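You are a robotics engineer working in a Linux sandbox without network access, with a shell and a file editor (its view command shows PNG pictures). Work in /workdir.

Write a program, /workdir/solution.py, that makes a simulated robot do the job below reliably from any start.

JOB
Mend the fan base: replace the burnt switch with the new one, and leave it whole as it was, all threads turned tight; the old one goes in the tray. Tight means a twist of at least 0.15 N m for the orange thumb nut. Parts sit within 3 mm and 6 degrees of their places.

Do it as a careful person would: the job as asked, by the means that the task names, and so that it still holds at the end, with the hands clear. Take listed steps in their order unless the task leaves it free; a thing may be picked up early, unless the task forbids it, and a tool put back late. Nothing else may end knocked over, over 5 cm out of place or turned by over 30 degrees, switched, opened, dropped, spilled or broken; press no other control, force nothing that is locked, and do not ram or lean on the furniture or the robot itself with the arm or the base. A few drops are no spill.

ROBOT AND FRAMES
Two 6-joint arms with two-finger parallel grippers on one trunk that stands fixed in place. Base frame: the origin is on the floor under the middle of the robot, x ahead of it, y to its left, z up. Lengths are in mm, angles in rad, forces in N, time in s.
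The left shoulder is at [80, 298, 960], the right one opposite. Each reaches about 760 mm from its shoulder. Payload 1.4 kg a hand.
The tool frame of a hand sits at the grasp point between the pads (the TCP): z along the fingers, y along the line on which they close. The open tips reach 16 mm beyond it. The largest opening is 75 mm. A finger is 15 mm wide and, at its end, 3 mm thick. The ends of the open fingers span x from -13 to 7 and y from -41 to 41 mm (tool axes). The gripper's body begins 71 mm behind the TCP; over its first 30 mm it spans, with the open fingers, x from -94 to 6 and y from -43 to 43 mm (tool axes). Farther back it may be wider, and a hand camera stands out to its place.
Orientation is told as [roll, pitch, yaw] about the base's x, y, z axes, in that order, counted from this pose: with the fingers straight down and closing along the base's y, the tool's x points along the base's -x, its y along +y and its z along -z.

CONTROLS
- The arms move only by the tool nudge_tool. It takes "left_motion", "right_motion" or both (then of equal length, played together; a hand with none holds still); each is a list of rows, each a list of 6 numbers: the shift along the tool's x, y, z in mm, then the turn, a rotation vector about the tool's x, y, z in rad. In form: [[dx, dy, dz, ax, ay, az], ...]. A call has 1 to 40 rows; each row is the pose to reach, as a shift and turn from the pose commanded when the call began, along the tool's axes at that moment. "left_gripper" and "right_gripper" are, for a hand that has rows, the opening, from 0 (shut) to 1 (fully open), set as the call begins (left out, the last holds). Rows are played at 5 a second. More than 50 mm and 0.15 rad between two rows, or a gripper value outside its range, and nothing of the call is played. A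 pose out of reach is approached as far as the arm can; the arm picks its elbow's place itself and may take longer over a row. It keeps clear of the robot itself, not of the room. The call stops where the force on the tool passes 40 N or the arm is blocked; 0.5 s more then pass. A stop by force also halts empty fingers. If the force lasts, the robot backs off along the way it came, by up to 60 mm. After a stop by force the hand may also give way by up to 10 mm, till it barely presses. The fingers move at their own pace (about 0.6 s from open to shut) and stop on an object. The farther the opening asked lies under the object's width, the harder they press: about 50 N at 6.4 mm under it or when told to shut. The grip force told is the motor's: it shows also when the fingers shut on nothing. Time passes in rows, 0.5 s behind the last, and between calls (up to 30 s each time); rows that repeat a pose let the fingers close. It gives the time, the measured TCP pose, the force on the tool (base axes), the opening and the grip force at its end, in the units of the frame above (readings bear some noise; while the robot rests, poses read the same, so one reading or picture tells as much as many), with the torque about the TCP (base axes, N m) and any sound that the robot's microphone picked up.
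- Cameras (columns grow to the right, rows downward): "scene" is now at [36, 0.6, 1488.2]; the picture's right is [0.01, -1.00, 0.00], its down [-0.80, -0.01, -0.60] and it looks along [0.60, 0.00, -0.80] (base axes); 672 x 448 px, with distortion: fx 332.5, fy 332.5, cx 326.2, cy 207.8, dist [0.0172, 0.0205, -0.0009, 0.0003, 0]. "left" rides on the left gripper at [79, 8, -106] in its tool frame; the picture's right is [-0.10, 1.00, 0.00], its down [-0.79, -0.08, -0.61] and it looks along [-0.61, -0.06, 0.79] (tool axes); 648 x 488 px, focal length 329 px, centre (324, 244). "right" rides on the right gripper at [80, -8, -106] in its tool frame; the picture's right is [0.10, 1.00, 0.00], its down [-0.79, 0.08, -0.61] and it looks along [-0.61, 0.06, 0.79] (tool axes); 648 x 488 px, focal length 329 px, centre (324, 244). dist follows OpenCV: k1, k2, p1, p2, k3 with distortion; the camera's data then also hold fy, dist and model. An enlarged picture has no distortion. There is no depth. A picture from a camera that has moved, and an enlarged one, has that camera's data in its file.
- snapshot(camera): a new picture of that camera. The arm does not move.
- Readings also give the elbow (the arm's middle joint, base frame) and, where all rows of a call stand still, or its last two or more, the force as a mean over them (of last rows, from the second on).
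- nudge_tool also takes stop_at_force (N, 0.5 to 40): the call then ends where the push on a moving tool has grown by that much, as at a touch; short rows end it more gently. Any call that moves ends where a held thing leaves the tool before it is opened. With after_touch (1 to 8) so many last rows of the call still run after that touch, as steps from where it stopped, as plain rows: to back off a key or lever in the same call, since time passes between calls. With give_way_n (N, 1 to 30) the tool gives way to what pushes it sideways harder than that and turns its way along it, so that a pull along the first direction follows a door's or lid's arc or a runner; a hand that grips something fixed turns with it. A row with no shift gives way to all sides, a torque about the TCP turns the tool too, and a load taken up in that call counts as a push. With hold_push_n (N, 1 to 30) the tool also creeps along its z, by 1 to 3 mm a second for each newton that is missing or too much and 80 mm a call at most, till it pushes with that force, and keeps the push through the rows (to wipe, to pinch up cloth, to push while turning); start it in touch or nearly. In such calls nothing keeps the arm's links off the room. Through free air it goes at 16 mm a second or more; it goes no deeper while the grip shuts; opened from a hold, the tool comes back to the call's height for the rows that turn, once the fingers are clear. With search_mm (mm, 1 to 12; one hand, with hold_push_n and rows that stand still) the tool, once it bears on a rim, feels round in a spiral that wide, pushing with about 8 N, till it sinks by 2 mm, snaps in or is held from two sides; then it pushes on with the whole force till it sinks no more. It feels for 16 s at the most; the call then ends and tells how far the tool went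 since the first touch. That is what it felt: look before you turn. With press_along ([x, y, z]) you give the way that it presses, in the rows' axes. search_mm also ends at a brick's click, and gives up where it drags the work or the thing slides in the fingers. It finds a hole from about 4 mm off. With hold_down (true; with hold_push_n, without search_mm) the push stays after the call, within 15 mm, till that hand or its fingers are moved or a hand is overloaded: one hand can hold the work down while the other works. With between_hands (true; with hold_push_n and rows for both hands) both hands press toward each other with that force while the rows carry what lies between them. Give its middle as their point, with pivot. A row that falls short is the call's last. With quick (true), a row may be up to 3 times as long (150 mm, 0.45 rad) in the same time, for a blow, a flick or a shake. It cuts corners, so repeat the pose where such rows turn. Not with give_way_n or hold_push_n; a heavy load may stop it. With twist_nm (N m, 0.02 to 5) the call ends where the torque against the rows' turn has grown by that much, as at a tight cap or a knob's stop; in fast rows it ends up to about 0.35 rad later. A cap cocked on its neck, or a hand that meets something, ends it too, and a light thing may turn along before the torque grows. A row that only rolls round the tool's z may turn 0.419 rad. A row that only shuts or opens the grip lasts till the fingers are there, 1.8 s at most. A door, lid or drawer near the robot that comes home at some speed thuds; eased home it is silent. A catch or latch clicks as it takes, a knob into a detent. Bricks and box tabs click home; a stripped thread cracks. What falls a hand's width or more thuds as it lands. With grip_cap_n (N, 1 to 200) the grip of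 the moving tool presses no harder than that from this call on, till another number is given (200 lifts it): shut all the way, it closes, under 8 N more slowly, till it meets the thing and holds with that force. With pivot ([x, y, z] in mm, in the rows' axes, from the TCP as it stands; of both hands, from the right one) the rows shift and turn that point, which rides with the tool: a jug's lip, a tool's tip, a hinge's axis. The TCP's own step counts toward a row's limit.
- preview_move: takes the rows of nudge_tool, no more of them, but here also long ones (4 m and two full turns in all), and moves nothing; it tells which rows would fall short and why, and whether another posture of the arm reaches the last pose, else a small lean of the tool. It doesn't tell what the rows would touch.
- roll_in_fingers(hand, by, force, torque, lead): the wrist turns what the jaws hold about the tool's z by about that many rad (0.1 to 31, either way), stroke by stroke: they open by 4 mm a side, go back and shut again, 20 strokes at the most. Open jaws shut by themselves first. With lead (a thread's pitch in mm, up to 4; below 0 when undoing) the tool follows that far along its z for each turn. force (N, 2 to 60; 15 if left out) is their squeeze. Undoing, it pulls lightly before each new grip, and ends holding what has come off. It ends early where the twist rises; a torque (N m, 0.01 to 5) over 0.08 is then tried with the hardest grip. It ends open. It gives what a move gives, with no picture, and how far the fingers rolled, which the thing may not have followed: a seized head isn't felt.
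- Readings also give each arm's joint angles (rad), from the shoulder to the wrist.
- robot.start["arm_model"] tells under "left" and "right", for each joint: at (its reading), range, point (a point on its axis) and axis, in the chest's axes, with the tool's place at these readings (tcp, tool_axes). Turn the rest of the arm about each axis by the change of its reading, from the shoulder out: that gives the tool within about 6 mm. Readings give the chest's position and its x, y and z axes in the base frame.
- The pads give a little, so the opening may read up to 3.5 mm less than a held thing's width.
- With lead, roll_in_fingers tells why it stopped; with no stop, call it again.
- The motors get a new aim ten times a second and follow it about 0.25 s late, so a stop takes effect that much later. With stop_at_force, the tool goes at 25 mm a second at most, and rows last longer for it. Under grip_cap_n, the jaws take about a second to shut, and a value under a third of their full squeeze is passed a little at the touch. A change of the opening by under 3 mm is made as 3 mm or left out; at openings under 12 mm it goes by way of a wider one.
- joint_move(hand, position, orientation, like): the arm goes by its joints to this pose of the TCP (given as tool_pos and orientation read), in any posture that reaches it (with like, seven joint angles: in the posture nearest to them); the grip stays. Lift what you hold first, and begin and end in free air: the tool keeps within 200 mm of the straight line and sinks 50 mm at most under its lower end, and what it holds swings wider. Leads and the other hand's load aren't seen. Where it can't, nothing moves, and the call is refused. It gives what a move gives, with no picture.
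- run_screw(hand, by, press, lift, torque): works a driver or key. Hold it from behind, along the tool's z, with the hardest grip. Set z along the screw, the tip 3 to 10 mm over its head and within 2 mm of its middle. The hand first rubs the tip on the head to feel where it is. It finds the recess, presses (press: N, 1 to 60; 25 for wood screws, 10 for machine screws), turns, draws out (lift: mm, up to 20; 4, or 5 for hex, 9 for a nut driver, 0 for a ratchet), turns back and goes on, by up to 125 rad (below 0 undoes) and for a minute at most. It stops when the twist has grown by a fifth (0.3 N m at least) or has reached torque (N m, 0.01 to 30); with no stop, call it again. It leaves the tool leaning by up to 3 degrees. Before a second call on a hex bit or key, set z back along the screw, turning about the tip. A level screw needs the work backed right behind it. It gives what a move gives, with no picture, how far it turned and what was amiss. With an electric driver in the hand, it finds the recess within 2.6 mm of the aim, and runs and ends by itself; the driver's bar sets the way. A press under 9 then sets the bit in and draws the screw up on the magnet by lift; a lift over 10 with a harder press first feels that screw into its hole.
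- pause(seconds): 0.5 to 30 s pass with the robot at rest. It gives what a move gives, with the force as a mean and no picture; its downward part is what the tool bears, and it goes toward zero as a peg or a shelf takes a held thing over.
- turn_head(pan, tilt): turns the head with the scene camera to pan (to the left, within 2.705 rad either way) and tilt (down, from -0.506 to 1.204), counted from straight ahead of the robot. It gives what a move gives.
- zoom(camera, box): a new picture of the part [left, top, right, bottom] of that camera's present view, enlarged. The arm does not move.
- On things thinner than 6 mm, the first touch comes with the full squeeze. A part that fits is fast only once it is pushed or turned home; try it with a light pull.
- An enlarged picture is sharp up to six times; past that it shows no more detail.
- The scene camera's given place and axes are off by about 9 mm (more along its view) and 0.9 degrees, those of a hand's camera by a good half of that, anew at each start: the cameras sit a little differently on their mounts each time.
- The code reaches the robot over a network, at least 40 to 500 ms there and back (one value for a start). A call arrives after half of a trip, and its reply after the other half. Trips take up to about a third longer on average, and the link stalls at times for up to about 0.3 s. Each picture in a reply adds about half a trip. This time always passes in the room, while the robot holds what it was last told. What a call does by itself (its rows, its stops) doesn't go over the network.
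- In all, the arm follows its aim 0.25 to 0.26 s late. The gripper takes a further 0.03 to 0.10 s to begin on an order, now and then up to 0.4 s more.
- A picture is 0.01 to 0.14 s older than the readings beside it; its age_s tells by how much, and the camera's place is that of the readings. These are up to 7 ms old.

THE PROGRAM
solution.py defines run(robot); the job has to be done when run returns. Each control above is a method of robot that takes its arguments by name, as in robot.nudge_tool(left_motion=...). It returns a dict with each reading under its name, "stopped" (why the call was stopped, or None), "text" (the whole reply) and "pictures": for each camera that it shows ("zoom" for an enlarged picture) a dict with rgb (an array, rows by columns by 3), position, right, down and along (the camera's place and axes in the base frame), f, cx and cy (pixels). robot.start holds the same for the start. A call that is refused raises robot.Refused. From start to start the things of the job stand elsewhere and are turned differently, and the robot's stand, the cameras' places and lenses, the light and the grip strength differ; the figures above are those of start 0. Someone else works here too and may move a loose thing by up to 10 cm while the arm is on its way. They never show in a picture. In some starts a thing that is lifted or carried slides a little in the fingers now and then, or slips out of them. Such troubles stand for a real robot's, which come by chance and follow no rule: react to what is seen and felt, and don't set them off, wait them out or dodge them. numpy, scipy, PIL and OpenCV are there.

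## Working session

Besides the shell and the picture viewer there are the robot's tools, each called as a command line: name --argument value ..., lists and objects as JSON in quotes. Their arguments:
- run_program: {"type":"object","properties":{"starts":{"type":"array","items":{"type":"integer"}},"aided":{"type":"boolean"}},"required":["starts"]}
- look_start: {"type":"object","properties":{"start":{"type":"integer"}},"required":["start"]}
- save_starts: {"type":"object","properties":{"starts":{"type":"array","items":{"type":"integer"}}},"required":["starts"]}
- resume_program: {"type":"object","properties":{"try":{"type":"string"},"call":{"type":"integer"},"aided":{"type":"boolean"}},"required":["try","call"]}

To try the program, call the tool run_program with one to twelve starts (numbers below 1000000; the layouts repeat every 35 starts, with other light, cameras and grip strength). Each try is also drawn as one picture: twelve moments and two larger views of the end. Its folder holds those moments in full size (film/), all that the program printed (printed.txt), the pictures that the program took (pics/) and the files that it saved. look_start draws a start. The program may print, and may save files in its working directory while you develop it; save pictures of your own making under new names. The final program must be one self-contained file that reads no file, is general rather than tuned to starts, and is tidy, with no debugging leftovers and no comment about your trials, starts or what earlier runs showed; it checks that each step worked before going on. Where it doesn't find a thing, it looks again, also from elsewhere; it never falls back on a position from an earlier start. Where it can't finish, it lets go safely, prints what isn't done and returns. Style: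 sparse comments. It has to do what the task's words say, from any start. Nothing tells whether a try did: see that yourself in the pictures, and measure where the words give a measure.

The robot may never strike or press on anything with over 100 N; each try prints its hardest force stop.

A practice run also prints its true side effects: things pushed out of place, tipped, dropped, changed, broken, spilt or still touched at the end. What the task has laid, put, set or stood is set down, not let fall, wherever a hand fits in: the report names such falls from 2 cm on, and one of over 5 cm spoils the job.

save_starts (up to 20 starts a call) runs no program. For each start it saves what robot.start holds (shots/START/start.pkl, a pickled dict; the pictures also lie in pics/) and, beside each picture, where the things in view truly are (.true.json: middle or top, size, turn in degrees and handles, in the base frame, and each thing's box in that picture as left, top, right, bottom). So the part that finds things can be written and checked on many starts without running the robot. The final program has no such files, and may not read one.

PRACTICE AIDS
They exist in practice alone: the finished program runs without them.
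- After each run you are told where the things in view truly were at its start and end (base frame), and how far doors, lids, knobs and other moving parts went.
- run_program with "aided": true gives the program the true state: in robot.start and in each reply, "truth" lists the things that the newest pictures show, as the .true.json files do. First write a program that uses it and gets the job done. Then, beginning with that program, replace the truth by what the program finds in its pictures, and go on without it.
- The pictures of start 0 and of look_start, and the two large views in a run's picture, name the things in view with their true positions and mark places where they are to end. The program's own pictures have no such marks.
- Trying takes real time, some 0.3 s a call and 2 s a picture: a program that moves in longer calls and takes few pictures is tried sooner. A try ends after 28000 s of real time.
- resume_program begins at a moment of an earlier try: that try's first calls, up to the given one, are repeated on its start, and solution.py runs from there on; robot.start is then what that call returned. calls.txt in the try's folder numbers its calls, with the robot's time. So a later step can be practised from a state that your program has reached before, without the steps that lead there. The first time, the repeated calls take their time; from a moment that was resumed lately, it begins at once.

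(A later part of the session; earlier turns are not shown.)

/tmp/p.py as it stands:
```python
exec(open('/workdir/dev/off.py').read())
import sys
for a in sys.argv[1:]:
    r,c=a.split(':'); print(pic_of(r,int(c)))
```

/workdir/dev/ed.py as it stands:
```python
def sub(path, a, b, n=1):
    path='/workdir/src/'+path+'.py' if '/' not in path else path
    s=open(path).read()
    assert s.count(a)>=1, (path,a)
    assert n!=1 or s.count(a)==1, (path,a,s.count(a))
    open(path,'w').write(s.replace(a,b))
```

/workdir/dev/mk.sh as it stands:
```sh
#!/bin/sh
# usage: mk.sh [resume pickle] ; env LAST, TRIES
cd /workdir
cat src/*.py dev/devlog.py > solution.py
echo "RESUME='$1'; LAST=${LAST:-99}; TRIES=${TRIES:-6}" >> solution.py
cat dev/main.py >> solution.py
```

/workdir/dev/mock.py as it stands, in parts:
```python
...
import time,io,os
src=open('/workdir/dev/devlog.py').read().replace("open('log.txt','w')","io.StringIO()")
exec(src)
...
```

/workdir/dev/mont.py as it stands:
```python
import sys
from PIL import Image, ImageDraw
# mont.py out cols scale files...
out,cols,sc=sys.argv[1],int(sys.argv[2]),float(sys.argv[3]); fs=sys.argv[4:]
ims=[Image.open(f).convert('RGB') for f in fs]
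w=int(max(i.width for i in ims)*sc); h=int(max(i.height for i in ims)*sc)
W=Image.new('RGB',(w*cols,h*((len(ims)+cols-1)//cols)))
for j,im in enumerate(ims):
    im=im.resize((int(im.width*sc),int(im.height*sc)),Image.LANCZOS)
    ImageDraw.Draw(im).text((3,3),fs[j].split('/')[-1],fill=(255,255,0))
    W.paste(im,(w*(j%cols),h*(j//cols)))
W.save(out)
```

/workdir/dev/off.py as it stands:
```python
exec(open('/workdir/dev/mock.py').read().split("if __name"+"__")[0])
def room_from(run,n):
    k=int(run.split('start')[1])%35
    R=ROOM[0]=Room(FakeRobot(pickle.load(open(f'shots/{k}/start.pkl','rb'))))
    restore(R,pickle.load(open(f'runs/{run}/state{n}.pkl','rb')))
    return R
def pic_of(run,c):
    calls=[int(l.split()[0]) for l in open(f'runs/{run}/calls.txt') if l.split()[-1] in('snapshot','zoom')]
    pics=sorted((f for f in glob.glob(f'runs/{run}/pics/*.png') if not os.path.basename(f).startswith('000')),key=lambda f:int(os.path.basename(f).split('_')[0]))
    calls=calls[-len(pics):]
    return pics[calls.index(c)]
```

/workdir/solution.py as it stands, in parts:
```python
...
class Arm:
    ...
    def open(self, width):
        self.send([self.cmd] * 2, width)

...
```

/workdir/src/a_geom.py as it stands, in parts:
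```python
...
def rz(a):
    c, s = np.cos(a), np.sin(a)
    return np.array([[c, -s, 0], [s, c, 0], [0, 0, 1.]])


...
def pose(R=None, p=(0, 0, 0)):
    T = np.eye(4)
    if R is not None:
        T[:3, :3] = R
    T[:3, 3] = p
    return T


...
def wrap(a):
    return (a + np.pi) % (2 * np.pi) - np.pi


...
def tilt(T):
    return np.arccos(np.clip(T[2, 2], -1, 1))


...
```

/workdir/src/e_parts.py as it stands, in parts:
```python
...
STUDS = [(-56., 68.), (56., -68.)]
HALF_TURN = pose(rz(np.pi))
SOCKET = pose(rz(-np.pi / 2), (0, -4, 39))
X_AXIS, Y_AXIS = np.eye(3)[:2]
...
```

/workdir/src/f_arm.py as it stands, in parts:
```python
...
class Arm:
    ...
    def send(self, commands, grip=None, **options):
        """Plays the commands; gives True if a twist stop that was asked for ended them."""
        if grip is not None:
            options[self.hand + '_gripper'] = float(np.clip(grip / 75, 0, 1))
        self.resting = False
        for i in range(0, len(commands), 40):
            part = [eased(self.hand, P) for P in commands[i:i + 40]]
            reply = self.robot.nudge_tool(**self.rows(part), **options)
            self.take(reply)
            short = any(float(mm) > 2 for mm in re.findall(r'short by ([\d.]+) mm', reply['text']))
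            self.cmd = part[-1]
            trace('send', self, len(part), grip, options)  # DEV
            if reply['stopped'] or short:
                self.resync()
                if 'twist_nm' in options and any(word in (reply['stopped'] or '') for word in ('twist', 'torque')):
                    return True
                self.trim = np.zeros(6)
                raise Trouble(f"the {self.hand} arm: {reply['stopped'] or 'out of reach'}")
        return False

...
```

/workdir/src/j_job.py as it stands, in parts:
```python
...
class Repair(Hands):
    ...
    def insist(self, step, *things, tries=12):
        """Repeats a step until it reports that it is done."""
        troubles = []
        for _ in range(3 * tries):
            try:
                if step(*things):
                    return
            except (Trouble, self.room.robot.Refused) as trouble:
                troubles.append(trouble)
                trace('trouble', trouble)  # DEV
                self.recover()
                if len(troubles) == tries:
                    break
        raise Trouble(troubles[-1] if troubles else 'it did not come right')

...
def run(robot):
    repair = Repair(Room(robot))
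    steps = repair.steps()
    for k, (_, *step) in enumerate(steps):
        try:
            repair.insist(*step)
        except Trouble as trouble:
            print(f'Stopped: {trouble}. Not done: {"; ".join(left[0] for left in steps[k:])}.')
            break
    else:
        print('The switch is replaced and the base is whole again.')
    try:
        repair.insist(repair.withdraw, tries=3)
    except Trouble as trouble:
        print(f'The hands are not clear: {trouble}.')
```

```bash
cd /workdir; cat src/b_kin.py; sed -n 110,262p src/c_vis.py; sed -n 1,60p src/d_body.py
```

```text
# ---------------------------------------------------------------- the robot's build

SIDE = {'left': 1., 'right': -1.}
FINGERS_DOWN = np.diag([-1., 1., -1.])
# The elbow is kept bent: nearly straight, it does not follow well and spoils the force readings.
Q_LOW = np.array([-1.9, -1.47, 0.6, -1.47, 0.2, -2.])
Q_HIGH = np.array([1.9, 2., 2.9, 1.48, 2.94, 2.])
Q_REST = np.array([-0.8, 0.05, 1.55, 1.35, np.pi / 2, 0.])
UPPER_ARM, FOREARM, FOREARM_ANGLE, WRIST = 264., np.hypot(245, 60), np.arctan2(60, 245), 74.
WRIST_TO_TCP = np.array([44., 0., 166.3])
TOLD_MOUNT = {'left': pose(rot([-0.4962, -0.5473, 1.6021]), [79.47, 7.77, -105.6]),
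              'right': pose(rot([-0.5332, -0.4836, 1.4159]), [79.47, -7.77, -105.6])}


def shoulder(hand):
    return np.array([60., 300. * SIDE[hand], 960.])


def tool_axes(yaw, lean=0.):
    """Fingers down and turned by yaw, with their tips leaning ahead by lean."""
    return rz(yaw) @ ry(-lean) @ FINGERS_DOWN


def arm_points(hand, q):
    """For one set of joint angles or many: the tool's pose, and the places of the elbow and the two wrist joints."""
    s, (turn, lift, elbow, bend, tip, roll) = SIDE[hand], q.T
    pitch = lift + elbow + bend - np.pi / 2
    rises = np.array([np.pi / 2 - lift, np.pi / 2 - lift - elbow + FOREARM_ANGLE, -pitch]).T
    out, up = (np.cumsum(f(rises) * [UPPER_ARM, FOREARM, WRIST], -1).T for f in (np.cos, np.sin))
    joints = shoulder(hand) + np.stack([(out + 20) * np.cos(turn), (out + 20) * np.sin(-s * turn), up], -1)
    R = Rotation.from_euler('ZYX', np.array([-s * turn, pitch - np.pi / 2, s * (tip - np.pi / 2)]).T)
    T = np.zeros(q.shape[:-1] + (4, 4)) + np.eye(4)
    T[..., :3, :3] = (R * Rotation.from_rotvec(np.multiply.outer(s * roll, UP))).as_matrix() @ FINGERS_DOWN
    T[..., :3, 3] = joints[2] + T[..., :3, :3] @ WRIST_TO_TCP
    return T, joints


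def forward(hand, q):
    return arm_points(hand, q)[0]


def solve_arm(hand, T, least_bend=0.):
    """The joint angles for one tool pose or many; out of reach, the elbow has its least bend."""
    s, R = SIDE[hand], T[..., :3, :3]
    w = T[..., :3, 3] - R @ WRIST_TO_TCP - shoulder(hand)
    azimuth = np.arctan2(w[..., 1], w[..., 0])
    c, n = np.cos(azimuth)[..., None], np.sin(azimuth)[..., None]
    ahead, aside, up = c * R[..., 0, :] + n * R[..., 1, :], c * R[..., 1, :] - n * R[..., 0, :], R[..., 2, :]
    pitch = np.arctan2(-up[..., 2], ahead[..., 2])
    x, z = np.hypot(w[..., 0], w[..., 1]) - 20. - WRIST * np.cos(pitch), w[..., 2] + WRIST * np.sin(pitch)
    bend = np.arccos(np.clip((x * x + z * z - UPPER_ARM ** 2 - FOREARM ** 2) / (2 * UPPER_ARM * FOREARM), -1, np.cos(least_bend)))
    lift = np.pi / 2 - np.arctan2(z, x) - np.arctan2(FOREARM * np.sin(bend), UPPER_ARM + FOREARM * np.cos(bend))
    elbow = bend + FOREARM_ANGLE
    hinge = -np.sin(pitch)[..., None] * ahead - np.cos(pitch)[..., None] * up
    return np.stack([-s * azimuth, lift, elbow, pitch - lift - elbow + np.pi / 2,
                     np.pi / 2 + s * np.arcsin(np.clip(aside[..., 2], -1, 1)), s * np.arctan2(hinge[..., 1], hinge[..., 0])], -1)


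def leaned(hand, T, angle):
    """One tool pose or many, turned about the TCP so that the tips lean farther from the shoulder."""
    out = (T[..., :3, 3] - T[..., :3, :3] @ WRIST_TO_TCP - shoulder(hand)) * [1, 1, 0]
    axis = np.cross(out, UP) / np.linalg.norm(out, axis=-1, keepdims=True)
    T = T.copy()
    T[..., :3, :3] = Rotation.from_rotvec(axis * angle).as_matrix() @ T[..., :3, :3]
    return T


def eased(hand, T):
    """The tool pose, with a little more lean where the elbow or the wrist's hinge is at its end."""
    for angle in np.arange(0, 8, 0.25) * DEG:
        q = solve_arm(hand, leaned(hand, T, angle))
        if q[2] > Q_LOW[2] and q[3] < Q_HIGH[3]:
            return leaned(hand, T, angle)
    return T


def jacobian(hand, q):
    """The tool's motion, in its own axes, for each joint's."""
    back = inv(forward(hand, q))
    return np.array([untwist(back @ T) / 1e-4 for T in forward(hand, q + 1e-4 * np.eye(6))]).T


# z, the back edge's x, and the thickness
FINGER_PROFILE = [(16., -4.5, 3.), (-10., -30., 7.5), (-34., -55., 17.), (-49., -92., 25.), (-66., -94., 25.)]


def finger_piece(a, b, side):
    return Solid([(x, side * y, z) for z, back, thick in (a, b) for x in (back, 6.5) for y in (0, thick)])


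def finger_skin():
    z = np.r_[16:-34:-4, -34:-49:-2.5, -49:-66:-8]
    heights, backs, thicknesses = np.transpose(FINGER_PROFILE[::-1])
    return np.concatenate([np.c_[x, y, z] for x in (np.interp(z, heights, backs), 6.5 + 0 * z)
                           for y in (np.interp(z, heights, thicknesses), 0 * z)])


FINGER = {side: [finger_piece(a, b, side) for a, b in zip(FINGER_PROFILE, FINGER_PROFILE[1:])] for side in (1, -1)}
FINGER_SKIN = finger_skin()
PALM = [block(50, 45, -101, -62, (-44, 0)), post(32, -170, -101, (-44, 0))]
PALM_SKIN = np.concatenate([s.skin(24) for s in PALM + [block(50, 8, -128, -112, (30, 0))]])
CAMERA_SKIN = block(15, 11, -17, 1).skin(16)
SIGHT_LINE = np.linspace([12, 0, 2], [80, 0, -106], 14)


def hand_solids(width):
    return PALM + [s.at(shift(y=side * width / 2)) for side in (1, -1) for s in FINGER[side]]


def hand_skin(hand, width):
    finger = FINGER_SKIN + [0, width / 2, 0]
    return np.concatenate([finger, finger * [1, -1, 1], PALM_SKIN, apply(TOLD_MOUNT[hand], CAMERA_SKIN)])


def arm_solids(hand, T):
    elbow, hinge, wrist = arm_points(hand, solve_arm(hand, T))[1]
    return [rod(shoulder(hand), elbow, 55), rod(elbow, hinge, 50), rod(hinge, wrist, 45)] + placed(hand_solids(75), T)


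SHELF = block(165, 430, 500, 850)
TRUNK = [SHELF, post(50, 850, 1450)] + [post(84, 850, 990, shoulder(hand)[:2]) for hand in SIDE]
    def sample(self, name, uv):
        uv = np.asarray(uv, np.float32)
        flat = uv.reshape(-1, uv.shape[-2], 2)
        return cv2.remap(self.layer(name), flat[..., 0], flat[..., 1], cv2.INTER_LINEAR,
                         borderMode=cv2.BORDER_REPLICATE).reshape(uv.shape[:-1])


class Edges:
    """Points along a thing's edges: place, direction, the side on which the layer is higher, and that layer."""

    def __init__(self):
        self.P, self.D, self.B, self.layer = np.zeros((0, 3)), np.zeros((0, 3)), np.zeros((0, 3)), np.zeros(0, 'U6')

    def add(self, P, D, B, layer):
        self.P = np.r_[self.P, P]
        self.D = np.r_[self.D, np.broadcast_to(D, P.shape)]
        self.B = np.r_[self.B, np.broadcast_to(B, P.shape)]
        self.layer = np.r_[self.layer, np.broadcast_to(layer, len(P))]
        return self

    def line(self, a, b, high=(0, 0, 0), layer='grey', n=8):
        a, b = np.array(a, float), np.array(b, float)
        t = (np.arange(n)[:, None] + 0.75) / (n + 0.5)
        return self.add(a + (b - a) * t, unit(b - a), np.array(high, float), layer)

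    def loop(self, corners, inward, layer='grey', step=4.):
        """A level outline; inward is 1 if the inside is higher, -1 if lower, 0 if it may be either."""
        for a, b in zip(corners, np.roll(corners, -1, 0)):
            self.line(a, b, inward * np.cross(UP, unit(b - a)), layer, max(2, int(np.linalg.norm(b - a) / step + 0.3)))
        return self

    def ring(self, middle, r, inward, layer='grey', n=24):
        a = np.arange(n) * 2 * np.pi / n
        out = np.c_[np.cos(a), np.sin(a), 0 * a]
        return self.add(middle + r * out, np.cross(UP, out), -inward * out, layer)

    def join(self, other, T=np.eye(4)):
        return self.add(apply(T, other.P), other.D @ T[:3, :3].T, other.B @ T[:3, :3].T, other.layer)

    def only(self, keep):
        return Edges().add(self.P[keep], self.D[keep], self.B[keep], self.layer[keep])

    def thinned(self, most):
        return self.only(np.arange(len(self.P)) % (1 + len(self.P) // most) == 0)

    def seen(self, view, T, blockers=()):
        """The part in plain sight, with the thing at T and the blockers in the camera's frame."""
        return self.only(view.shows(apply(T, self.P), blockers))


def edge_normals(view, e, T):
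    Pc = apply(T, e.P)
    t = view.project(Pc + e.D @ T[:3, :3].T * 0.1) - view.project(Pc)
    return np.c_[-t[:, 1], t[:, 0]] / np.maximum(np.linalg.norm(t, axis=1, keepdims=True), 1e-9)


def edge_motion(view, e, T, n):
    """How far each point moves across its edge in the picture for each part of a twist."""
    Pc = apply(T, e.P)
    G = np.c_[n, -(n * Pc[:, :2]).sum(1) / Pc[:, 2]] * (view.f / Pc[:, 2:]) @ T[:3, :3]
    return np.c_[G, np.cross(e.P, G)]


def match_edges(view, e, T, reach):
    """For each point: the best step in the picture within reach, the edge's normal and a weight."""
    Pc, n = apply(T, e.P), edge_normals(view, e, T)
    uv, t = view.project(Pc), n[:, ::-1] * [1, -1]
    sign = np.sign(((view.project(Pc + e.B @ T[:3, :3].T * 0.1) - uv) * n).sum(1))[:, None]
    s = span(np.ceil(reach) + 1, 0.5)
    grid = uv[:, None, None] + span(1.5, 1.5)[:, None, None] * t[:, None, None] + s[:, None] * n[:, None, None]
    profile = np.zeros((len(uv), len(s)))
    for name in set(e.layer):
        profile[e.layer == name] = view.sample(name, grid[e.layer == name]).mean(1)
    g, s = profile[:, 2:] - profile[:, :-2], s[1:-1]
    g = np.where(sign == 0, np.abs(g), g * sign) * view.inside(uv)[:, None]
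    peak = np.zeros_like(g)
    peak[:, 1:-1] = g[:, 1:-1] * ((g[:, 1:-1] >= g[:, :-2]) & (g[:, 1:-1] > g[:, 2:]) & (g[:, 1:-1] > 2))
    i, j = np.arange(len(g)), np.argmax(np.sqrt(np.abs(peak)) * np.exp(-0.5 * (s / reach) ** 2), 1)
    top, j = peak[i, j], np.clip(j, 1, len(s) - 2)
    a, b, c = g[i, j - 1], g[i, j], g[i, j + 1]
    off = s[j] + np.clip(0.25 * (a - c) / np.minimum(a - 2 * b + c, -1e-6), -0.5, 0.5)
    return uv + n * off[:, None], n, top / (top + 8.)


class Fit:
    """Moves a model (T takes it to the camera's frame) onto the picture's edges.

    spread is the covariance of the twist from the pose that was expected."""

    def __init__(self, view, e, T, reaches, spread, expected=None):
        expected = T if expected is None else expected
        stiff = np.linalg.inv(np.diag(np.square(spread)) if np.ndim(spread) == 1 else spread)
        self.T, self.share, self.count, self.info = T, 0., 0, np.zeros((6, 6))
        if len(e.P) < 6:
            return
        for reach in reaches:
            q, n, w = match_edges(view, e, T, reach)
            scale = max(0.5, reach / 3)
            for _ in range(3):
                r = ((view.project(apply(T, e.P)) - q) * n).sum(1)
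                J = edge_motion(view, e, T, n)
                weight = w / (1 + (r / scale) ** 2) ** 2 / (4 * scale ** 2)
                self.info = J.T @ (J * weight[:, None])
                T = T @ twist(np.linalg.solve(self.info + stiff, -J.T @ (weight * r) - stiff @ untwist(inv(expected) @ T)))
        self.good = (np.abs(r) < max(0.8, reaches[-1] / 3)) & (w > 0)
        self.T, self.share, self.count = T, self.good.mean(), int(self.good.sum())


def score_poses(view, e, Ts, blur=1.5):
    """How well the model's edges agree with the picture at each of many poses, from 0 to 1."""
    if len(e.P) == 0:
        return np.zeros(len(Ts))
    scores = []
    P, D, B = (x.astype(np.float32) for x in (e.P, e.D, e.B))
    for chunk in np.array_split(np.asarray(Ts, np.float32), 1 + len(Ts) * max(len(P), 16) // 300000):
        Rt = chunk[:, :3, :3].transpose(0, 2, 1)
        Pc, Dc, Bc = P @ Rt + chunk[:, None, :3, 3], D @ Rt, B @ Rt
        xy = Pc[..., :2] / np.maximum(Pc[..., 2:], 1)
        t = Dc[..., :2] - xy * Dc[..., 2:]
        n = t[..., ::-1] * np.float32([-1, 1]) / (np.linalg.norm(t, axis=2, keepdims=True) + 1e-9)
        sign = np.sign((n * (Bc[..., :2] - xy * Bc[..., 2:])).sum(2))
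        uv = (xy * view.f + view.c).astype(np.float32)
        total = 0
        for name in set(e.layer):
            k = e.layer == name
            s = (cv2.remap(view.slopes(name, blur), uv[:, k, 0], uv[:, k, 1], cv2.INTER_LINEAR) * n[:, k]).sum(2)
            total = total + (np.where(sign[:, k] == 0, s, np.maximum(s * sign[:, k], 0)) ** 2).sum(1)
        scores.append(total / len(P))
    return np.concatenate(scores)


def best_pose(view, e, Ts, blur=1.5):
    return Ts[score_poses(view, e.thinned(120), Ts, blur).argmax()]


def finger_edges(width):
    e = Edges()
    for side in (1, -1):
        flip, out = np.array([1, side, 1]), np.array([0, side, 0])
        for a, b, sign, n in [((5.9, 3.45, 11.9), (5.85, 6.88, -7.1), 1, 10), ((6.23, 8.51, -14.1), (6.21, 19.86, -41.1), 1, 14),
                              ((6.57, 0.03, 16), (-4.64, -0.06, 16), -1, 5), ((-4.64, -0.06, 16), (-17.05, 0, 2.9), -1, 8),
                              ((-17.05, 0, 2.9), (-31.94, 0.94, -14.1), -1, 12)]:
            e.line(a * flip + out * width / 2, b * flip + out * width / 2, sign * out, n=n)
        e.line((6.57, side * (width / 2 + 0.3), 14.9), (6.57, side * (width / 2 + 2.2), 14.9), UP, n=3)
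    return e


def find_mount(view, hand, width):
    """Where a hand's camera truly sits in the tool frame, from the outline of the fingers."""
    e, told = finger_edges(width), inv(TOLD_MOUNT[hand])
    T = best_pose(view, e, grid_moves(span(14, 1), span(14, 1), span(24, 3)) @ told)
    fit = Fit(view, e, T, [4, 3, 2, 2], (8, 8, 8, .007, .007, .007), told)
    return inv(fit.T), fit.share


# ---------------------------------------------------------------- finding shapes in pictures

class Shape:
    """Convex pieces, each with its colour (None: its edges are not looked for), and marks on them.

    rim: the edges by which it is looked for on the table. rough: how far the true surface strays from the pieces."""

    def __init__(self, pieces, step, marks=None, rim=None, rough=0.1):
        self.pieces, self.marks, self.rim, self.rough = pieces, marks or Edges(), rim or marks, rough
        self.solids, self.colours = [s for s, _ in pieces], np.array([c or '' for _, c in pieces])
        self.corners = np.concatenate([s.corners for s in self.solids])
        self.middle = (self.corners.min(0) + self.corners.max(0)) / 2
        self.radius = np.linalg.norm(self.corners - self.middle, axis=1).max()
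        rows = []
        for k in np.flatnonzero(self.colours):
            hull = ConvexHull(self.solids[k].corners)
            normals = hull.equations[:, :3]
            for (i, j), other in np.ndenumerate(hull.neighbors):
                if other > i and normals[i] @ normals[other] < 0.999:
                    a, b = hull.points[np.sort(np.delete(hull.simplices[i], j))]
                    n = max(1, round(np.linalg.norm(b - a) / step))
                    rows += [np.r_[a + (b - a) * (m + 0.75) / (n + 0.5), unit(b - a), normals[i], normals[other], k] for m in range(n)]
        self.rows = np.reshape(rows, (-1, 13))

    def edges(self, eye):
        """The outlines, folds and marks that are seen from a point."""
        P, D, N1, N2, owner = np.split(self.rows, [3, 6, 9, 12], 1)
        sight = (eye - P) / np.linalg.norm(eye - P, axis=1, keepdims=True)
        a, b = (sight * N1).sum(1), (sight * N2).sum(1)
        rim = a * b < 0
        fold = (np.minimum(a, b) > 0.2) & ((N1 * N2).sum(1) < 0.6)
        P, D, out, colour, rim = (x[rim | fold] for x in (P, D, N1 + N2, self.colours[owner[:, 0].astype(int)], rim))
        plain = rim & (colour != 'grey')
        for s, c in self.pieces:
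            plain &= ~((colour == c) & np.isfinite(s.entry(eye, P + 0.7 * out - eye)))
        e = Edges().add(P, D, -out * plain[:, None], np.where(plain, colour, 'grey')).join(self.marks)
        return e.only(~np.any([s.hides(eye, e.P, -0.15) for s in self.solids], 0))

    def paint(self, T, rays):
        """The colour that each of the camera's rays meets, with the shape at T in the camera's frame."""
        depth = np.array([s.entry(inv(T)[:3, 3], rays @ T[:3, :3]) for s in self.solids])
        return np.where(np.isfinite(depth.min(0)), self.colours[depth.argmin(0)], '')


def track(view, shape, expected, spread, blockers=()):
    """Fits a shape that is expected at a pose, within the spread; all is in the camera's frame."""
    def edges(T):
        return shape.edges(inv(T)[:3, 3]).seen(view, T, placed(blockers, T @ inv(expected)))

    e = edges(expected)
    if len(e.P) < 12:
        return Fit(view, Edges(), expected, [], spread)
    root = np.linalg.cholesky(spread + 1e-10 * np.eye(6))
    J = edge_motion(view, e, expected, edge_normals(view, e, expected)) @ root
    sizes, modes = np.linalg.eigh(J.T @ J / len(J))
    sizes, modes = np.sqrt(np.maximum(sizes[2:], 1e-6)), root @ modes[:, 2:]
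    step = 1.5
    while np.prod(2 * np.floor(2.5 * sizes / step) + 1) > 5000:
```

```bash
cd /workdir; cat > dev/final.sh <<'E'
#!/bin/sh
cd /workdir
cat src/*.py | grep -v '# DEV$' > solution.py
python - <<'P'
import re,ast,collections
s=open('/workdir/solution.py').read(); t=ast.parse(s)
words=collections.Counter(re.findall(r'\w+',s))
names=[n.name for n in ast.walk(t) if isinstance(n,(ast.FunctionDef,ast.ClassDef))]+[x.id for n in t.body if isinstance(n,ast.Assign) for tg in n.targets for x in ast.walk(tg) if isinstance(x,ast.Name)]
print('unused:',[n for n in names if words[n]<2],'| trace' ,words['trace'],'| lines',s.count('\n'),'| longest',max(map(len,s.split('\n'))))
attrs={x.attr for x in ast.walk(t) if isinstance(x,ast.Attribute) and isinstance(x.ctx,ast.Store)}-{x.attr for x in ast.walk(t) if isinstance(x,ast.Attribute) and isinstance(x.ctx,ast.Load)}
print('stored only:',attrs)
exec(compile(s,'solution.py','exec'),{})
P
E
sh dev/final.sh; grep -n "DEV" src/*.py | grep -v "# DEV$"; grep -n "wrap(\|tilt(\|turned(" solution.py | head; cat dev/main.py | head -40
```

```text
unused: ['wrap', 'run', 'HALF_TURN'] | trace 0 | lines 2446 | longest 148
stored only: set()
95:def wrap(a):
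103:def tilt(T):
111:def turned(T, a):
2310:        held = self.between_pads(arm, nut, arm.pose @ inv(stroke[-1]) @ turned(nut.home, 2 * np.pi * sweep(stroke)))
def run(robot):
    robot=Counted(robot); t0=time.process_time()
    R=ROOM[0]=Room(robot); J=Repair(R); first=0; truth_frame(robot)
    if RESUME:
        d=pickle.load(open(RESUME,'rb')); restore(R,d); resync_all(R); first=d['step']
    try:
        for k,(name,*step) in enumerate(J.steps()):
            if k<first: continue
            if k>=LAST: break
            log('=====',k,name)
            J.insist(*step,tries=TRIES)
            checkpoint(k+1)
        J.insist(J.withdraw,tries=3)
        print('done',CALLS[0],'troubles',TROUBLES)
    except Exception as e:
        log(traceback.format_exc()); print('failed',k,CALLS[0],repr(e),TROUBLES)
    log('cpu',time.process_time()-t0)
```

```bash
cd /workdir; cat > /tmp/e3.py <<'E'
exec(open('/workdir/dev/ed.py').read())
sub('a_geom',"""def wrap(a):
    return (a + np.pi) % (2 * np.pi) - np.pi


""","")
sub('a_geom',"""def tilt(T):
    return np.arccos(np.clip(T[2, 2], -1, 1))


""","")
sub('e_parts',"HALF_TURN = pose(rz(np.pi))\n","")
sub('j_job',"except (Trouble, self.room.robot.Refused) as trouble:","except (Trouble, ValueError, self.room.robot.Refused) as trouble:")
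sub('i_hands',"""            except Trouble as trouble:
                print(trouble)""","""            except (Trouble, self.room.robot.Refused) as trouble:
                print(trouble)""")
s=open('/workdir/dev/devlog.py').read()
open('/workdir/dev/devlog.py','w').write("def wrap(a): return (a + np.pi) % (2 * np.pi) - np.pi\ndef tilt(T): return np.arccos(np.clip(T[2, 2], -1, 1))\nHALF_TURN = pose(rz(np.pi))\n"+s)
E
python /tmp/e3.py; grep -n "tilt" src/*.py | cut -c1-140; sh dev/final.sh; (python dev/mock.py 5 26 > /tmp/o1.txt 2>&1 &); python dev/mock.py 0 30; sleep 8; cat /tmp/o1.txt; rm -rf /tmp/src_042; cp -r src /tmp/src_042
```

```text
src/g_room.py:134:        self.robot.turn_head(pan=float(np.arctan2(point[1], point[0])), tilt=float(np.clip(down - 0.1, 0.5, 1.1)))
src/g_room.py:188:                self.robot.turn_head(pan=pan, tilt=0.9)
src/h_plan.py:154:        give = np.min([np.roll(rings, k, 3).reshape(take.shape) + self.tilting(k * part.step, 0)[:, None, None] for k in r
src/h_plan.py:159:    def tilting(self, angle, more):
src/h_plan.py:239:            costs = self.leaving(tools) + self.tilting(angle, 2 * DEG) + self.onward
unused: ['run'] | trace 0 | lines 2437 | longest 148
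stored only: set()
0 [530. 150.] nea:l25/176 >-150,86 far:l30/64 >-150,-106 cove:l-0(1.8) >-86,278 batt:l-0(2.6) >-166,-10 burn:l35(2.3) >13,-249 new:r-5(9.3) >-94,-363* new:l50(5.7) >-147,-159* new:l5(0.3) >0,-4 batt:l-0(0.2) >0,0 cove:l-0(0.2) near:l-10(0.2) >-56,68 far:l25(0.9) >56,-68 19s
30 [430. 100.] nea:l25/176 >-98,168 far:l10/160 >94,168 cove:l-0(1.4) >-2,280 batt:l-0(2.3) >-98,472 burn:r25(0.8) >96,-300 new:r20(8.8) >-12,-243* new:r-35(5.3) >-40,-183* new:l15(0.4) >0,-4 batt:l0(0.1) >0,0 cove:l-0(0.0) near:l15(0.2) >-56,68 far:l15(0.2) >56,-68 26s
5 [ 410. -127.] nea:r5/160 >-153,-2 far:r-10/104 >129,-172 cove:r-0(2.7) >254,-342 batt:r10(2.9) >-176,111 burn:r5(0.2) >27,-240 new:rV-9(20.2) >110,-360* new:r-30(6.0) >147,-274* new:r5(0.1) >0,-4 batt:r10(0.1) >0,0 cove:r-0(0.0) near:r-0(0.0) >-56,68 far:r15(0.1) >56,-68 20s
26 [ 410. -127.] nea:r5/160 >141,-161 far:r-10/104 >84,-172 cove:r-0(3.1) >265,-398 batt:r10(2.8) >-165,122 burn:r5(0.2) >89,-294 new:l30(10.9) >-111,240* new:l50(6.4) >-69,171* new:r20(1.1) >0,-4 batt:r10(0.2) >0,0 cove:r-0(0.0) near:r15(0.1) >-56,68 far:r-0(0.1) >56,-68 20s
```

run_program --starts '[100,101,102,103,104,105,106,107,108,109,110,111]'

```text
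start 100: the program ran to its end; ended at 1417 s after 739 calls; force stops 0; side effects: none; picture: runs/042_start100/film.png
truly, at the start (base frame, mm): black base cover middle [430.0, 100.0, 838.0], turned -90.0 degrees; new switch middle [512.0, -91.0, 748.0], turned -77.0 degrees; orange thumb nut middle [374.0, 168.0, 828.0], turned -90.0 degrees; orange thumb nut middle [486.0, 32.0, 828.0], turned -90.0 degrees; scrap top [520.0, -200.0, 744.0], turned -90.0 degrees; switch block middle [320.0, -140.0, 745.0], turned -90.0 degrees; tray middle [520.0, -200.0, 754.0], turned -90.0 degrees
truly, at the end (base frame, mm): black base cover middle [431.0, 100.0, 838.0], turned -90.0 degrees; orange thumb nut middle [374.0, 168.0, 828.0], turned -104.0 degrees; orange thumb nut middle [486.0, 32.0, 828.0], turned -89.0 degrees; burnt switch middle [520.0, -198.0, 755.0], turned -180.0 degrees; scrap top [520.0, -200.0, 744.0], turned -90.0 degrees; bulb housing middle [410.0, -748.0, 781.0], turned -65.0 degrees
The switch is replaced and the base is whole again.

start 101: the program ran to its end; ended at 1972 s after 1129 calls; force stops 0; side effects: none; picture: runs/042_start101/film.png
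truly, at the start (base frame, mm): black base cover middle [530.0, 150.0, 838.0], turned -90.0 degrees; new switch middle [383.0, 37.0, 748.0], turned -60.0 degrees; orange thumb nut middle [474.0, 218.0, 828.0], turned -90.0 degrees; orange thumb nut middle [586.0, 82.0, 828.0], turned -90.0 degrees; scrap top [535.0, -118.0, 744.0], turned -107.0 degrees; switch block middle [420.0, -90.0, 745.0], turned -90.0 degrees; tray middle [535.0, -118.0, 754.0], turned -107.0 degrees
truly, at the end (base frame, mm): black base cover middle [531.0, 149.0, 838.0], turned -90.0 degrees; orange thumb nut middle [474.0, 218.0, 828.0], turned -60.0 degrees; orange thumb nut middle [586.0, 82.0, 828.0], turned -120.0 degrees; burnt switch middle [537.0, -119.0, 755.0], turned -45.0 degrees; scrap top [537.0, -119.0, 744.0], turned -107.0 degrees; bulb housing middle [510.0, -698.0, 781.0], turned -65.0 degrees
The switch is replaced and the base is whole again.

start 102: the program ran to its end; ended at 1627 s after 947 calls; force stops 0; side effects: none; picture: runs/042_start102/film.png
truly, at the start (base frame, mm): black base cover middle [530.0, 200.0, 838.0], turned -90.0 degrees; new switch middle [349.0, 164.0, 748.0], turned 152.0 degrees; orange thumb nut middle [474.0, 268.0, 828.0], turned -90.0 degrees; orange thumb nut middle [586.0, 132.0, 828.0], turned -90.0 degrees; scrap top [545.0, -2.0, 744.0], turned 98.0 degrees; switch block middle [420.0, -40.0, 745.0], turned -90.0 degrees; tray middle [545.0, -2.0, 754.0], turned 98.0 degrees
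truly, at the end (base frame, mm): black base cover middle [531.0, 199.0, 838.0], turned -90.0 degrees; orange thumb nut middle [474.0, 268.0, 828.0], turned -116.0 degrees; orange thumb nut middle [586.0, 132.0, 828.0], turned -92.0 degrees; burnt switch middle [553.0, -5.0, 754.0], turned -6.0 degrees; scrap top [545.0, -2.0, 744.0], turned 98.0 degrees; bulb housing middle [510.0, -648.0, 781.0], turned -65.0 degrees; bulb housing middle [510.0, -730.0, 781.0], turned -105.0 degrees; housing board middle [510.0, -730.0, 751.0], turned -90.0 degrees
The switch is replaced and the base is whole again.

start 103: the program ran to its end; ended at 1484 s after 718 calls; force stops 0; side effects: none; picture: runs/042_start103/film.png
truly, at the start (base frame, mm): black base cover middle [430.0, 150.0, 838.0], turned -90.0 degrees; new switch middle [260.0, -185.0, 748.0], turned 7.0 degrees; orange thumb nut middle [374.0, 218.0, 828.0], turned -90.0 degrees; orange thumb nut middle [486.0, 82.0, 828.0], turned -90.0 degrees; scrap top [410.0, -108.0, 744.0], turned 93.0 degrees; switch block middle [289.0, -124.0, 745.0], turned -90.0 degrees; tray middle [410.0, -108.0, 754.0], turned 93.0 degrees
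truly, at the end (base frame, mm): black base cover middle [431.0, 149.0, 838.0], turned -90.0 degrees; orange thumb nut middle [486.0, 82.0, 828.0], turned 83.0 degrees; orange thumb nut middle [374.0, 218.0, 828.0], turned -14.0 degrees; burnt switch middle [409.0, -108.0, 755.0], turned -87.0 degrees; scrap top [410.0, -108.0, 744.0], turned 93.0 degrees; bulb housing middle [410.0, -698.0, 781.0], turned -65.0 degrees; bulb housing middle [410.0, -780.0, 781.0], turned -105.0 degrees; housing board middle [410.0, -780.0, 751.0], turned -90.0 degrees
The switch is replaced and the base is whole again.

start 104: the program ran to its end; ended at 1540 s after 898 calls; force stops 0; side effects: none; picture: runs/042_start104/film.png
truly, at the start (base frame, mm): black base cover middle [530.0, 200.0, 838.0], turned -90.0 degrees; new switch middle [379.0, 212.0, 748.0], turned 151.0 degrees; orange thumb nut middle [474.0, 268.0, 828.0], turned -90.0 degrees; orange thumb nut middle [586.0, 132.0, 828.0], turned -90.0 degrees; scrap top [595.0, -1.0, 744.0], turned -179.0 degrees; switch block middle [420.0, -40.0, 745.0], turned -90.0 degrees; tray middle [595.0, -1.0, 754.0], turned -179.0 degrees
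truly, at the end (base frame, mm): black base cover middle [530.0, 199.0, 838.0], turned -90.0 degrees; orange thumb nut middle [474.0, 268.0, 828.0], turned -40.0 degrees; orange thumb nut middle [586.0, 132.0, 828.0], turned -129.0 degrees; burnt switch middle [597.0, -3.0, 755.0], turned -14.0 degrees; scrap top [596.0, -1.0, 744.0], turned -179.0 degrees; bulb housing middle [510.0, -648.0, 781.0], turned -65.0 degrees; bulb housing middle [510.0, -730.0, 781.0], turned -105.0 degrees; housing board middle [510.0, -730.0, 751.0], turned -90.0 degrees
The switch is replaced and the base is whole again.

start 105: the program ran to its end; ended at 2004 s after 1077 calls; force stops 1, the hardest at 40 N; side effects: none; picture: runs/042_start105/film.png
truly, at the start (base frame, mm): black base cover middle [530.0, 150.0, 838.0], turned -90.0 degrees; new switch middle [526.0, -195.0, 748.0], turned 176.0 degrees; orange thumb nut middle [474.0, 218.0, 828.0], turned -90.0 degrees; orange thumb nut middle [586.0, 82.0, 828.0], turned -90.0 degrees; scrap top [550.0, -104.0, 744.0], turned -175.0 degrees; switch block middle [420.0, -90.0, 745.0], turned -90.0 degrees; tray middle [550.0, -104.0, 754.0], turned -175.0 degrees
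truly, at the end (base frame, mm): black base cover middle [530.0, 150.0, 838.0], turned -90.0 degrees; orange thumb nut middle [474.0, 218.0, 828.0], turned 115.0 degrees; orange thumb nut middle [586.0, 82.0, 828.0], turned -131.0 degrees; burnt switch middle [552.0, -104.0, 755.0], turned -41.0 degrees; scrap top [551.0, -105.0, 744.0], turned -175.0 degrees; bulb housing middle [510.0, -698.0, 781.0], turned -65.0 degrees; bulb housing middle [510.0, -780.0, 781.0], turned -105.0 degrees
The switch is replaced and the base is whole again.

start 106: the program ran to its end; ended at 1551 s after 897 calls; force stops 0; side effects: none; picture: runs/042_start106/film.png
truly, at the start (base frame, mm): black base cover middle [480.0, 150.0, 838.0], turned -90.0 degrees; new switch middle [337.0, 51.0, 748.0], turned 20.0 degrees; orange thumb nut middle [424.0, 218.0, 828.0], turned -90.0 degrees; orange thumb nut middle [536.0, 82.0, 828.0], turned -90.0 degrees; scrap top [478.0, -82.0, 744.0], turned 70.0 degrees; switch block middle [370.0, -90.0, 745.0], turned -90.0 degrees; tray middle [478.0, -82.0, 754.0], turned 70.0 degrees
truly, at the end (base frame, mm): black base cover middle [480.0, 151.0, 838.0], turned -90.0 degrees; orange thumb nut middle [424.0, 218.0, 828.0], turned -43.0 degrees; orange thumb nut middle [536.0, 82.0, 828.0], turned -69.0 degrees; burnt switch middle [476.0, -83.0, 755.0], turned -20.0 degrees; scrap top [478.0, -82.0, 744.0], turned 70.0 degrees; bulb housing middle [460.0, -698.0, 781.0], turned -65.0 degrees; bulb housing middle [460.0, -780.0, 781.0], turned -105.0 degrees; housing board middle [460.0, -780.0, 751.0], turned -90.0 degrees
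The switch is replaced and the base is whole again.

start 107: the program ran to its end; ended at 1856 s after 905 calls; force stops 0; side effects: none; picture: runs/042_start107/film.png
truly, at the start (base frame, mm): black base cover middle [480.0, 150.0, 838.0], turned -90.0 degrees; new switch middle [346.0, -177.0, 748.0], turned -168.0 degrees; orange thumb nut middle [424.0, 218.0, 828.0], turned -90.0 degrees; orange thumb nut middle [536.0, 82.0, 828.0], turned -90.0 degrees; scrap top [506.0, -118.0, 744.0], turned -169.0 degrees; tray middle [506.0, -118.0, 754.0], turned -169.0 degrees; switch block middle [370.0, -90.0, 745.0], turned -90.0 degrees
truly, at the end (base frame, mm): black base cover middle [480.0, 149.0, 838.0], turned -90.0 degrees; orange thumb nut middle [424.0, 218.0, 828.0], turned -91.0 degrees; orange thumb nut middle [536.0, 82.0, 828.0], turned -88.0 degrees; burnt switch middle [504.0, -119.0, 755.0], turned -50.0 degrees; scrap top [506.0, -118.0, 744.0], turned -170.0 degrees; bulb housing middle [460.0, -698.0, 781.0], turned -65.0 degrees; bulb housing middle [460.0, -780.0, 781.0], turned -105.0 degrees; housing board middle [460.0, -780.0, 751.0], turned -90.0 degrees
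The switch is replaced and the base is whole again.

start 108: the program ran to its end; ended at 1283 s after 634 calls; force stops 2, the hardest at 56 N; side effects: fb plate is still touched; picture: runs/042_start108/film.png
truly, at the start (base frame, mm): black base cover middle [480.0, 200.0, 838.0], turned -90.0 degrees; new switch middle [398.0, 57.0, 752.0], turned 0.0 degrees; orange thumb nut middle [424.0, 268.0, 828.0], turned -90.0 degrees; orange thumb nut middle [536.0, 132.0, 828.0], turned -90.0 degrees; scrap top [510.0, -36.0, 744.0], turned 153.0 degrees; switch block middle [370.0, -40.0, 745.0], turned -90.0 degrees; tray middle [510.0, -36.0, 754.0], turned 153.0 degrees
truly, at the end (base frame, mm): battery carrier middle [481.0, 199.0, 807.0], turned -90.0 degrees; slim battery middle [481.0, 199.0, 829.0], turned -90.0 degrees; black base cover middle [457.0, 538.0, 781.0], turned -59.0 degrees; orange thumb nut middle [524.0, 412.0, 748.0], turned -62.0 degrees; orange thumb nut middle [346.0, 381.0, 748.0], turned -143.0 degrees; burnt switch middle [509.0, -36.0, 755.0], turned -27.0 degrees; scrap top [510.0, -36.0, 744.0], turned 153.0 degrees; bulb housing middle [460.0, -648.0, 781.0], turned -65.0 degrees; bulb housing middle [460.0, -730.0, 781.0], turned -105.0 degrees; leaflet middle [752.0, 248.0, 873.0], turned -106.0 degrees; housing board middle [460.0, -730.0, 751.0], turned -90.0 degrees; bulb housing middle [460.0, -812.0, 781.0], turned -50.0 degrees
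Stopped: the left hand has met something on its way down. Not done: put the cover back; screw on the near thumb nut; screw on the far thumb nut.
The hands are not clear: the left hand has met something on its way down.

start 109: the program ran to its end; ended at 1372 s after 736 calls; force stops 0; side effects: none; picture: runs/042_start109/film.png
truly, at the start (base frame, mm): black base cover middle [380.0, 150.0, 838.0], turned -90.0 degrees; new switch middle [375.0, -29.0, 748.0], turned 51.0 degrees; orange thumb nut middle [324.0, 218.0, 828.0], turned -90.0 degrees; orange thumb nut middle [436.0, 82.0, 828.0], turned -90.0 degrees; scrap top [470.0, -150.0, 744.0], turned -90.0 degrees; tray middle [470.0, -150.0, 754.0], turned -90.0 degrees; switch block middle [270.0, -90.0, 745.0], turned -90.0 degrees; leaflet middle [617.0, 256.0, 873.0], turned -81.0 degrees
truly, at the end (base frame, mm): black base cover middle [380.0, 149.0, 838.0], turned -90.0 degrees; orange thumb nut middle [324.0, 218.0, 828.0], turned -111.0 degrees; orange thumb nut middle [436.0, 82.0, 828.0], turned -4.0 degrees; burnt switch middle [475.0, -149.0, 755.0], turned -180.0 degrees; scrap top [471.0, -150.0, 744.0], turned -90.0 degrees; bulb housing middle [360.0, -698.0, 781.0], turned -65.0 degrees; bulb housing middle [360.0, -780.0, 781.0], turned -105.0 degrees; housing board middle [360.0, -780.0, 751.0], turned -90.0 degrees
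The switch is replaced and the base is whole again.

start 110: the program ran to its end; ended at 1336 s after 764 calls; force stops 0; side effects: none; picture: runs/042_start110/film.png
truly, at the start (base frame, mm): black base cover middle [410.0, -127.0, 838.0], turned -135.0 degrees; new switch middle [193.0, -272.0, 748.0], turned -147.0 degrees; orange thumb nut middle [419.0, -40.0, 828.0], turned -135.0 degrees; orange thumb nut middle [402.0, -215.0, 828.0], turned -135.0 degrees; scrap top [258.0, -323.0, 744.0], turned -128.0 degrees; tray middle [258.0, -323.0, 754.0], turned -128.0 degrees; switch block middle [163.0, -219.0, 745.0], turned -135.0 degrees; leaflet middle [589.0, -303.0, 873.0], turned -128.0 degrees
truly, at the end (base frame, mm): black base cover middle [410.0, -128.0, 838.0], turned -135.0 degrees; new switch middle [403.0, -134.0, 784.0], turned -135.0 degrees; orange thumb nut middle [419.0, -40.0, 828.0], turned -105.0 degrees; orange thumb nut middle [402.0, -215.0, 828.0], turned -98.0 degrees; burnt switch middle [261.0, -325.0, 755.0], turned -114.0 degrees; scrap top [258.0, -323.0, 744.0], turned -128.0 degrees; tray middle [258.0, -323.0, 754.0], turned -128.0 degrees; switch block middle [163.0, -219.0, 745.0], turned -135.0 degrees; leaflet middle [589.0, -303.0, 873.0], turned -128.0 degrees
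The switch is replaced and the base is whole again.

start 111: the program ran to its end; ended at 1894 s after 1116 calls; force stops 0; side effects: none; picture: runs/042_start111/film.png
truly, at the start (base frame, mm): black base cover middle [530.0, 150.0, 838.0], turned -90.0 degrees; new switch middle [444.0, 3.0, 753.0], turned 110.0 degrees; orange thumb nut middle [474.0, 218.0, 828.0], turned -90.0 degrees; orange thumb nut middle [586.0, 82.0, 828.0], turned -90.0 degrees; scrap top [559.0, -83.0, 744.0], turned -94.0 degrees; switch block middle [420.0, -90.0, 745.0], turned -90.0 degrees; tray middle [559.0, -83.0, 754.0], turned -94.0 degrees
truly, at the end (base frame, mm): black base cover middle [530.0, 150.0, 838.0], turned -89.0 degrees; orange thumb nut middle [474.0, 218.0, 828.0], turned 37.0 degrees; orange thumb nut middle [586.0, 82.0, 828.0], turned 171.0 degrees; burnt switch middle [560.0, -83.0, 755.0], turned -34.0 degrees; scrap top [560.0, -83.0, 744.0], turned -94.0 degrees; bulb housing middle [510.0, -698.0, 781.0], turned -65.0 degrees
The switch is replaced and the base is whole again.
```

View /workdir/runs/042_start108/film.png

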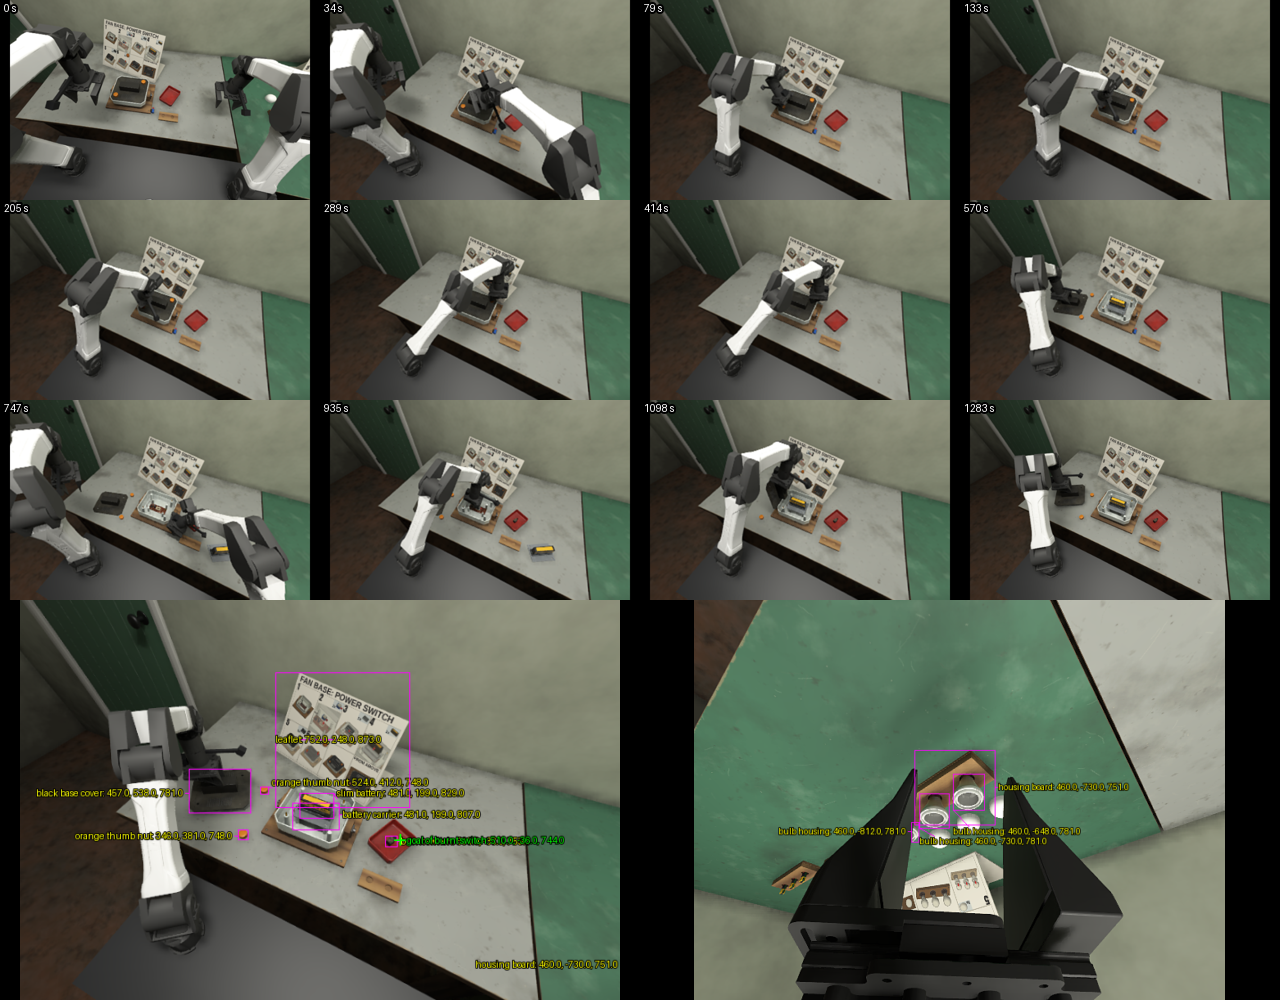

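```bash
cd /workdir; cat runs/042_start108/printed.txt; sed -n '470,640p' runs/042_start108/calls.txt | awk '{printf "%s:%s:%s ", $1,$2,$NF}' | sed 's/nudge_tool/n/g'; echo; head -3 runs/042_start108/calls.txt; ls runs/042_start108/pics | grep png | tail -30
```

```text
Stopped: the left hand has met something on its way down. Not done: put the cover back; screw on the near thumb nut; screw on the far thumb nut.
The hands are not clear: the left hand has met something on its way down.
470:1031.0:snapshot 471:1031.7:zoom 472:1033.4:n 473:1034.7:n 474:1035.8:n 475:1037.1:n 476:1038.2:n 477:1039.5:n 478:1040.7:n 479:1042.8:n 480:1044.0:n 481:1045.2:n 482:1046.3:n 483:1047.6:n 484:1050.0:n 485:1050.5:zoom 486:1057.2:n 487:1057.7:snapshot 488:1058.4:zoom 489:1059.3:zoom 490:1061.1:n 491:1062.6:n 492:1063.8:n 493:1065.0:n 494:1066.2:n 495:1069.0:n 496:1071.8:n 497:1072.3:snapshot 498:1073.1:zoom 499:1074.1:zoom 500:1075.9:n 501:1077.2:n 502:1078.5:n 503:1079.6:n 504:1082.5:n 505:1085.5:n 506:1085.9:snapshot 507:1086.6:zoom 508:1087.7:zoom 509:1089.5:n 510:1090.8:n 511:1092.0:n 512:1093.1:n 513:1094.3:n 514:1095.4:n 515:1098.3:n 516:1101.2:n 517:1101.7:snapshot 518:1102.4:zoom 519:1103.3:zoom 520:1105.1:n 521:1106.6:n 522:1107.7:n 523:1108.9:n 524:1110.1:n 525:1112.8:n 526:1115.8:n 527:1116.3:snapshot 528:1117.1:zoom 529:1118.0:zoom 530:1119.7:n 531:1121.1:n 532:1122.3:n 533:1123.5:n 534:1124.7:n 535:1127.4:n 536:1130.3:n 537:1130.8:snapshot 538:1131.5:zoom 539:1132.4:zoom 540:1134.2:n 541:1135.5:n 542:1136.8:n 543:1138.0:n 544:1140.8:n 545:1143.7:n 546:1144.1:snapshot 547:1144.9:zoom 548:1145.9:zoom 549:1147.8:n 550:1149.2:n 551:1150.4:n 552:1151.6:n 553:1152.9:n 554:1155.7:n 555:1158.6:n 556:1159.0:snapshot 557:1159.7:zoom 558:1160.7:zoom 559:1162.5:n 560:1163.8:n 561:1165.0:n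 562:1166.2:n 563:1167.3:n 564:1168.5:n 565:1171.4:n 566:1174.4:n 567:1174.9:snapshot 568:1175.6:zoom 569:1176.6:zoom 570:1178.5:n 571:1180.0:n 572:1181.1:n 573:1182.4:n 574:1183.6:n 575:1186.5:n 576:1189.6:n 577:1190.0:snapshot 578:1190.7:zoom 579:1191.9:zoom 580:1193.7:n 581:1195.1:n 582:1196.5:n 583:1197.6:n 584:1198.8:n 585:1201.6:n 586:1204.5:n 587:1205.0:snapshot 588:1205.7:zoom 589:1206.6:zoom 590:1208.4:n 591:1209.8:n 592:1210.9:n 593:1212.1:n 594:1213.3:n 595:1216.1:n 596:1219.0:n 597:1219.5:snapshot 598:1220.2:zoom 599:1221.1:zoom 600:1222.8:n 601:1224.2:n 602:1225.5:n 603:1226.7:n 604:1229.4:n 605:1237.4:n 606:1238.6:joint_move 607:1240.0:n 608:1241.2:n 609:1242.5:n 610:1243.7:n 611:1245.0:n 612:1246.2:n 613:1248.0:n 614:1251.9:n 615:1253.0:joint_move 616:1254.4:n 617:1255.6:n 618:1256.8:n 619:1258.1:n 620:1259.7:n 621:1267.4:n 622:1267.8:snapshot 623:1268.5:zoom 624:1270.5:n 625:1271.6:n 626:1273.0:n 627:1274.2:n 628:1275.5:n 629:1276.7:n 630:1277.9:n 631:1279.0:n 632:1280.3:n 633:1281.5:n 634:1283.0:n 
1 6.9 s nudge_tool
2 11.3 s nudge_tool
3 11.8 s snapshot
559_zoom.png
569_left.png
570_zoom.png
571_zoom.png
579_left.png
580_zoom.png
581_zoom.png
589_left.png
590_zoom.png
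591_zoom.png
598_left.png
599_zoom.png
600_zoom.png
609_left.png
610_zoom.png
611_zoom.png
620_left.png
621_zoom.png
622_zoom.png
630_left.png
631_zoom.png
632_zoom.png
640_left.png
641_zoom.png
642_zoom.png
650_left.png
651_zoom.png
653_zoom.png
676_left.png
677_zoom.png
```

```bash
cd /workdir; python dev/mont.py /tmp/m.png 3 0.8 $(python /tmp/p.py 042_start108:485 042_start108:487 042_start108:489 042_start108:498 042_start108:499 042_start108:622); TRIES=12 sh dev/mk.sh
```

```text
(no output)
```

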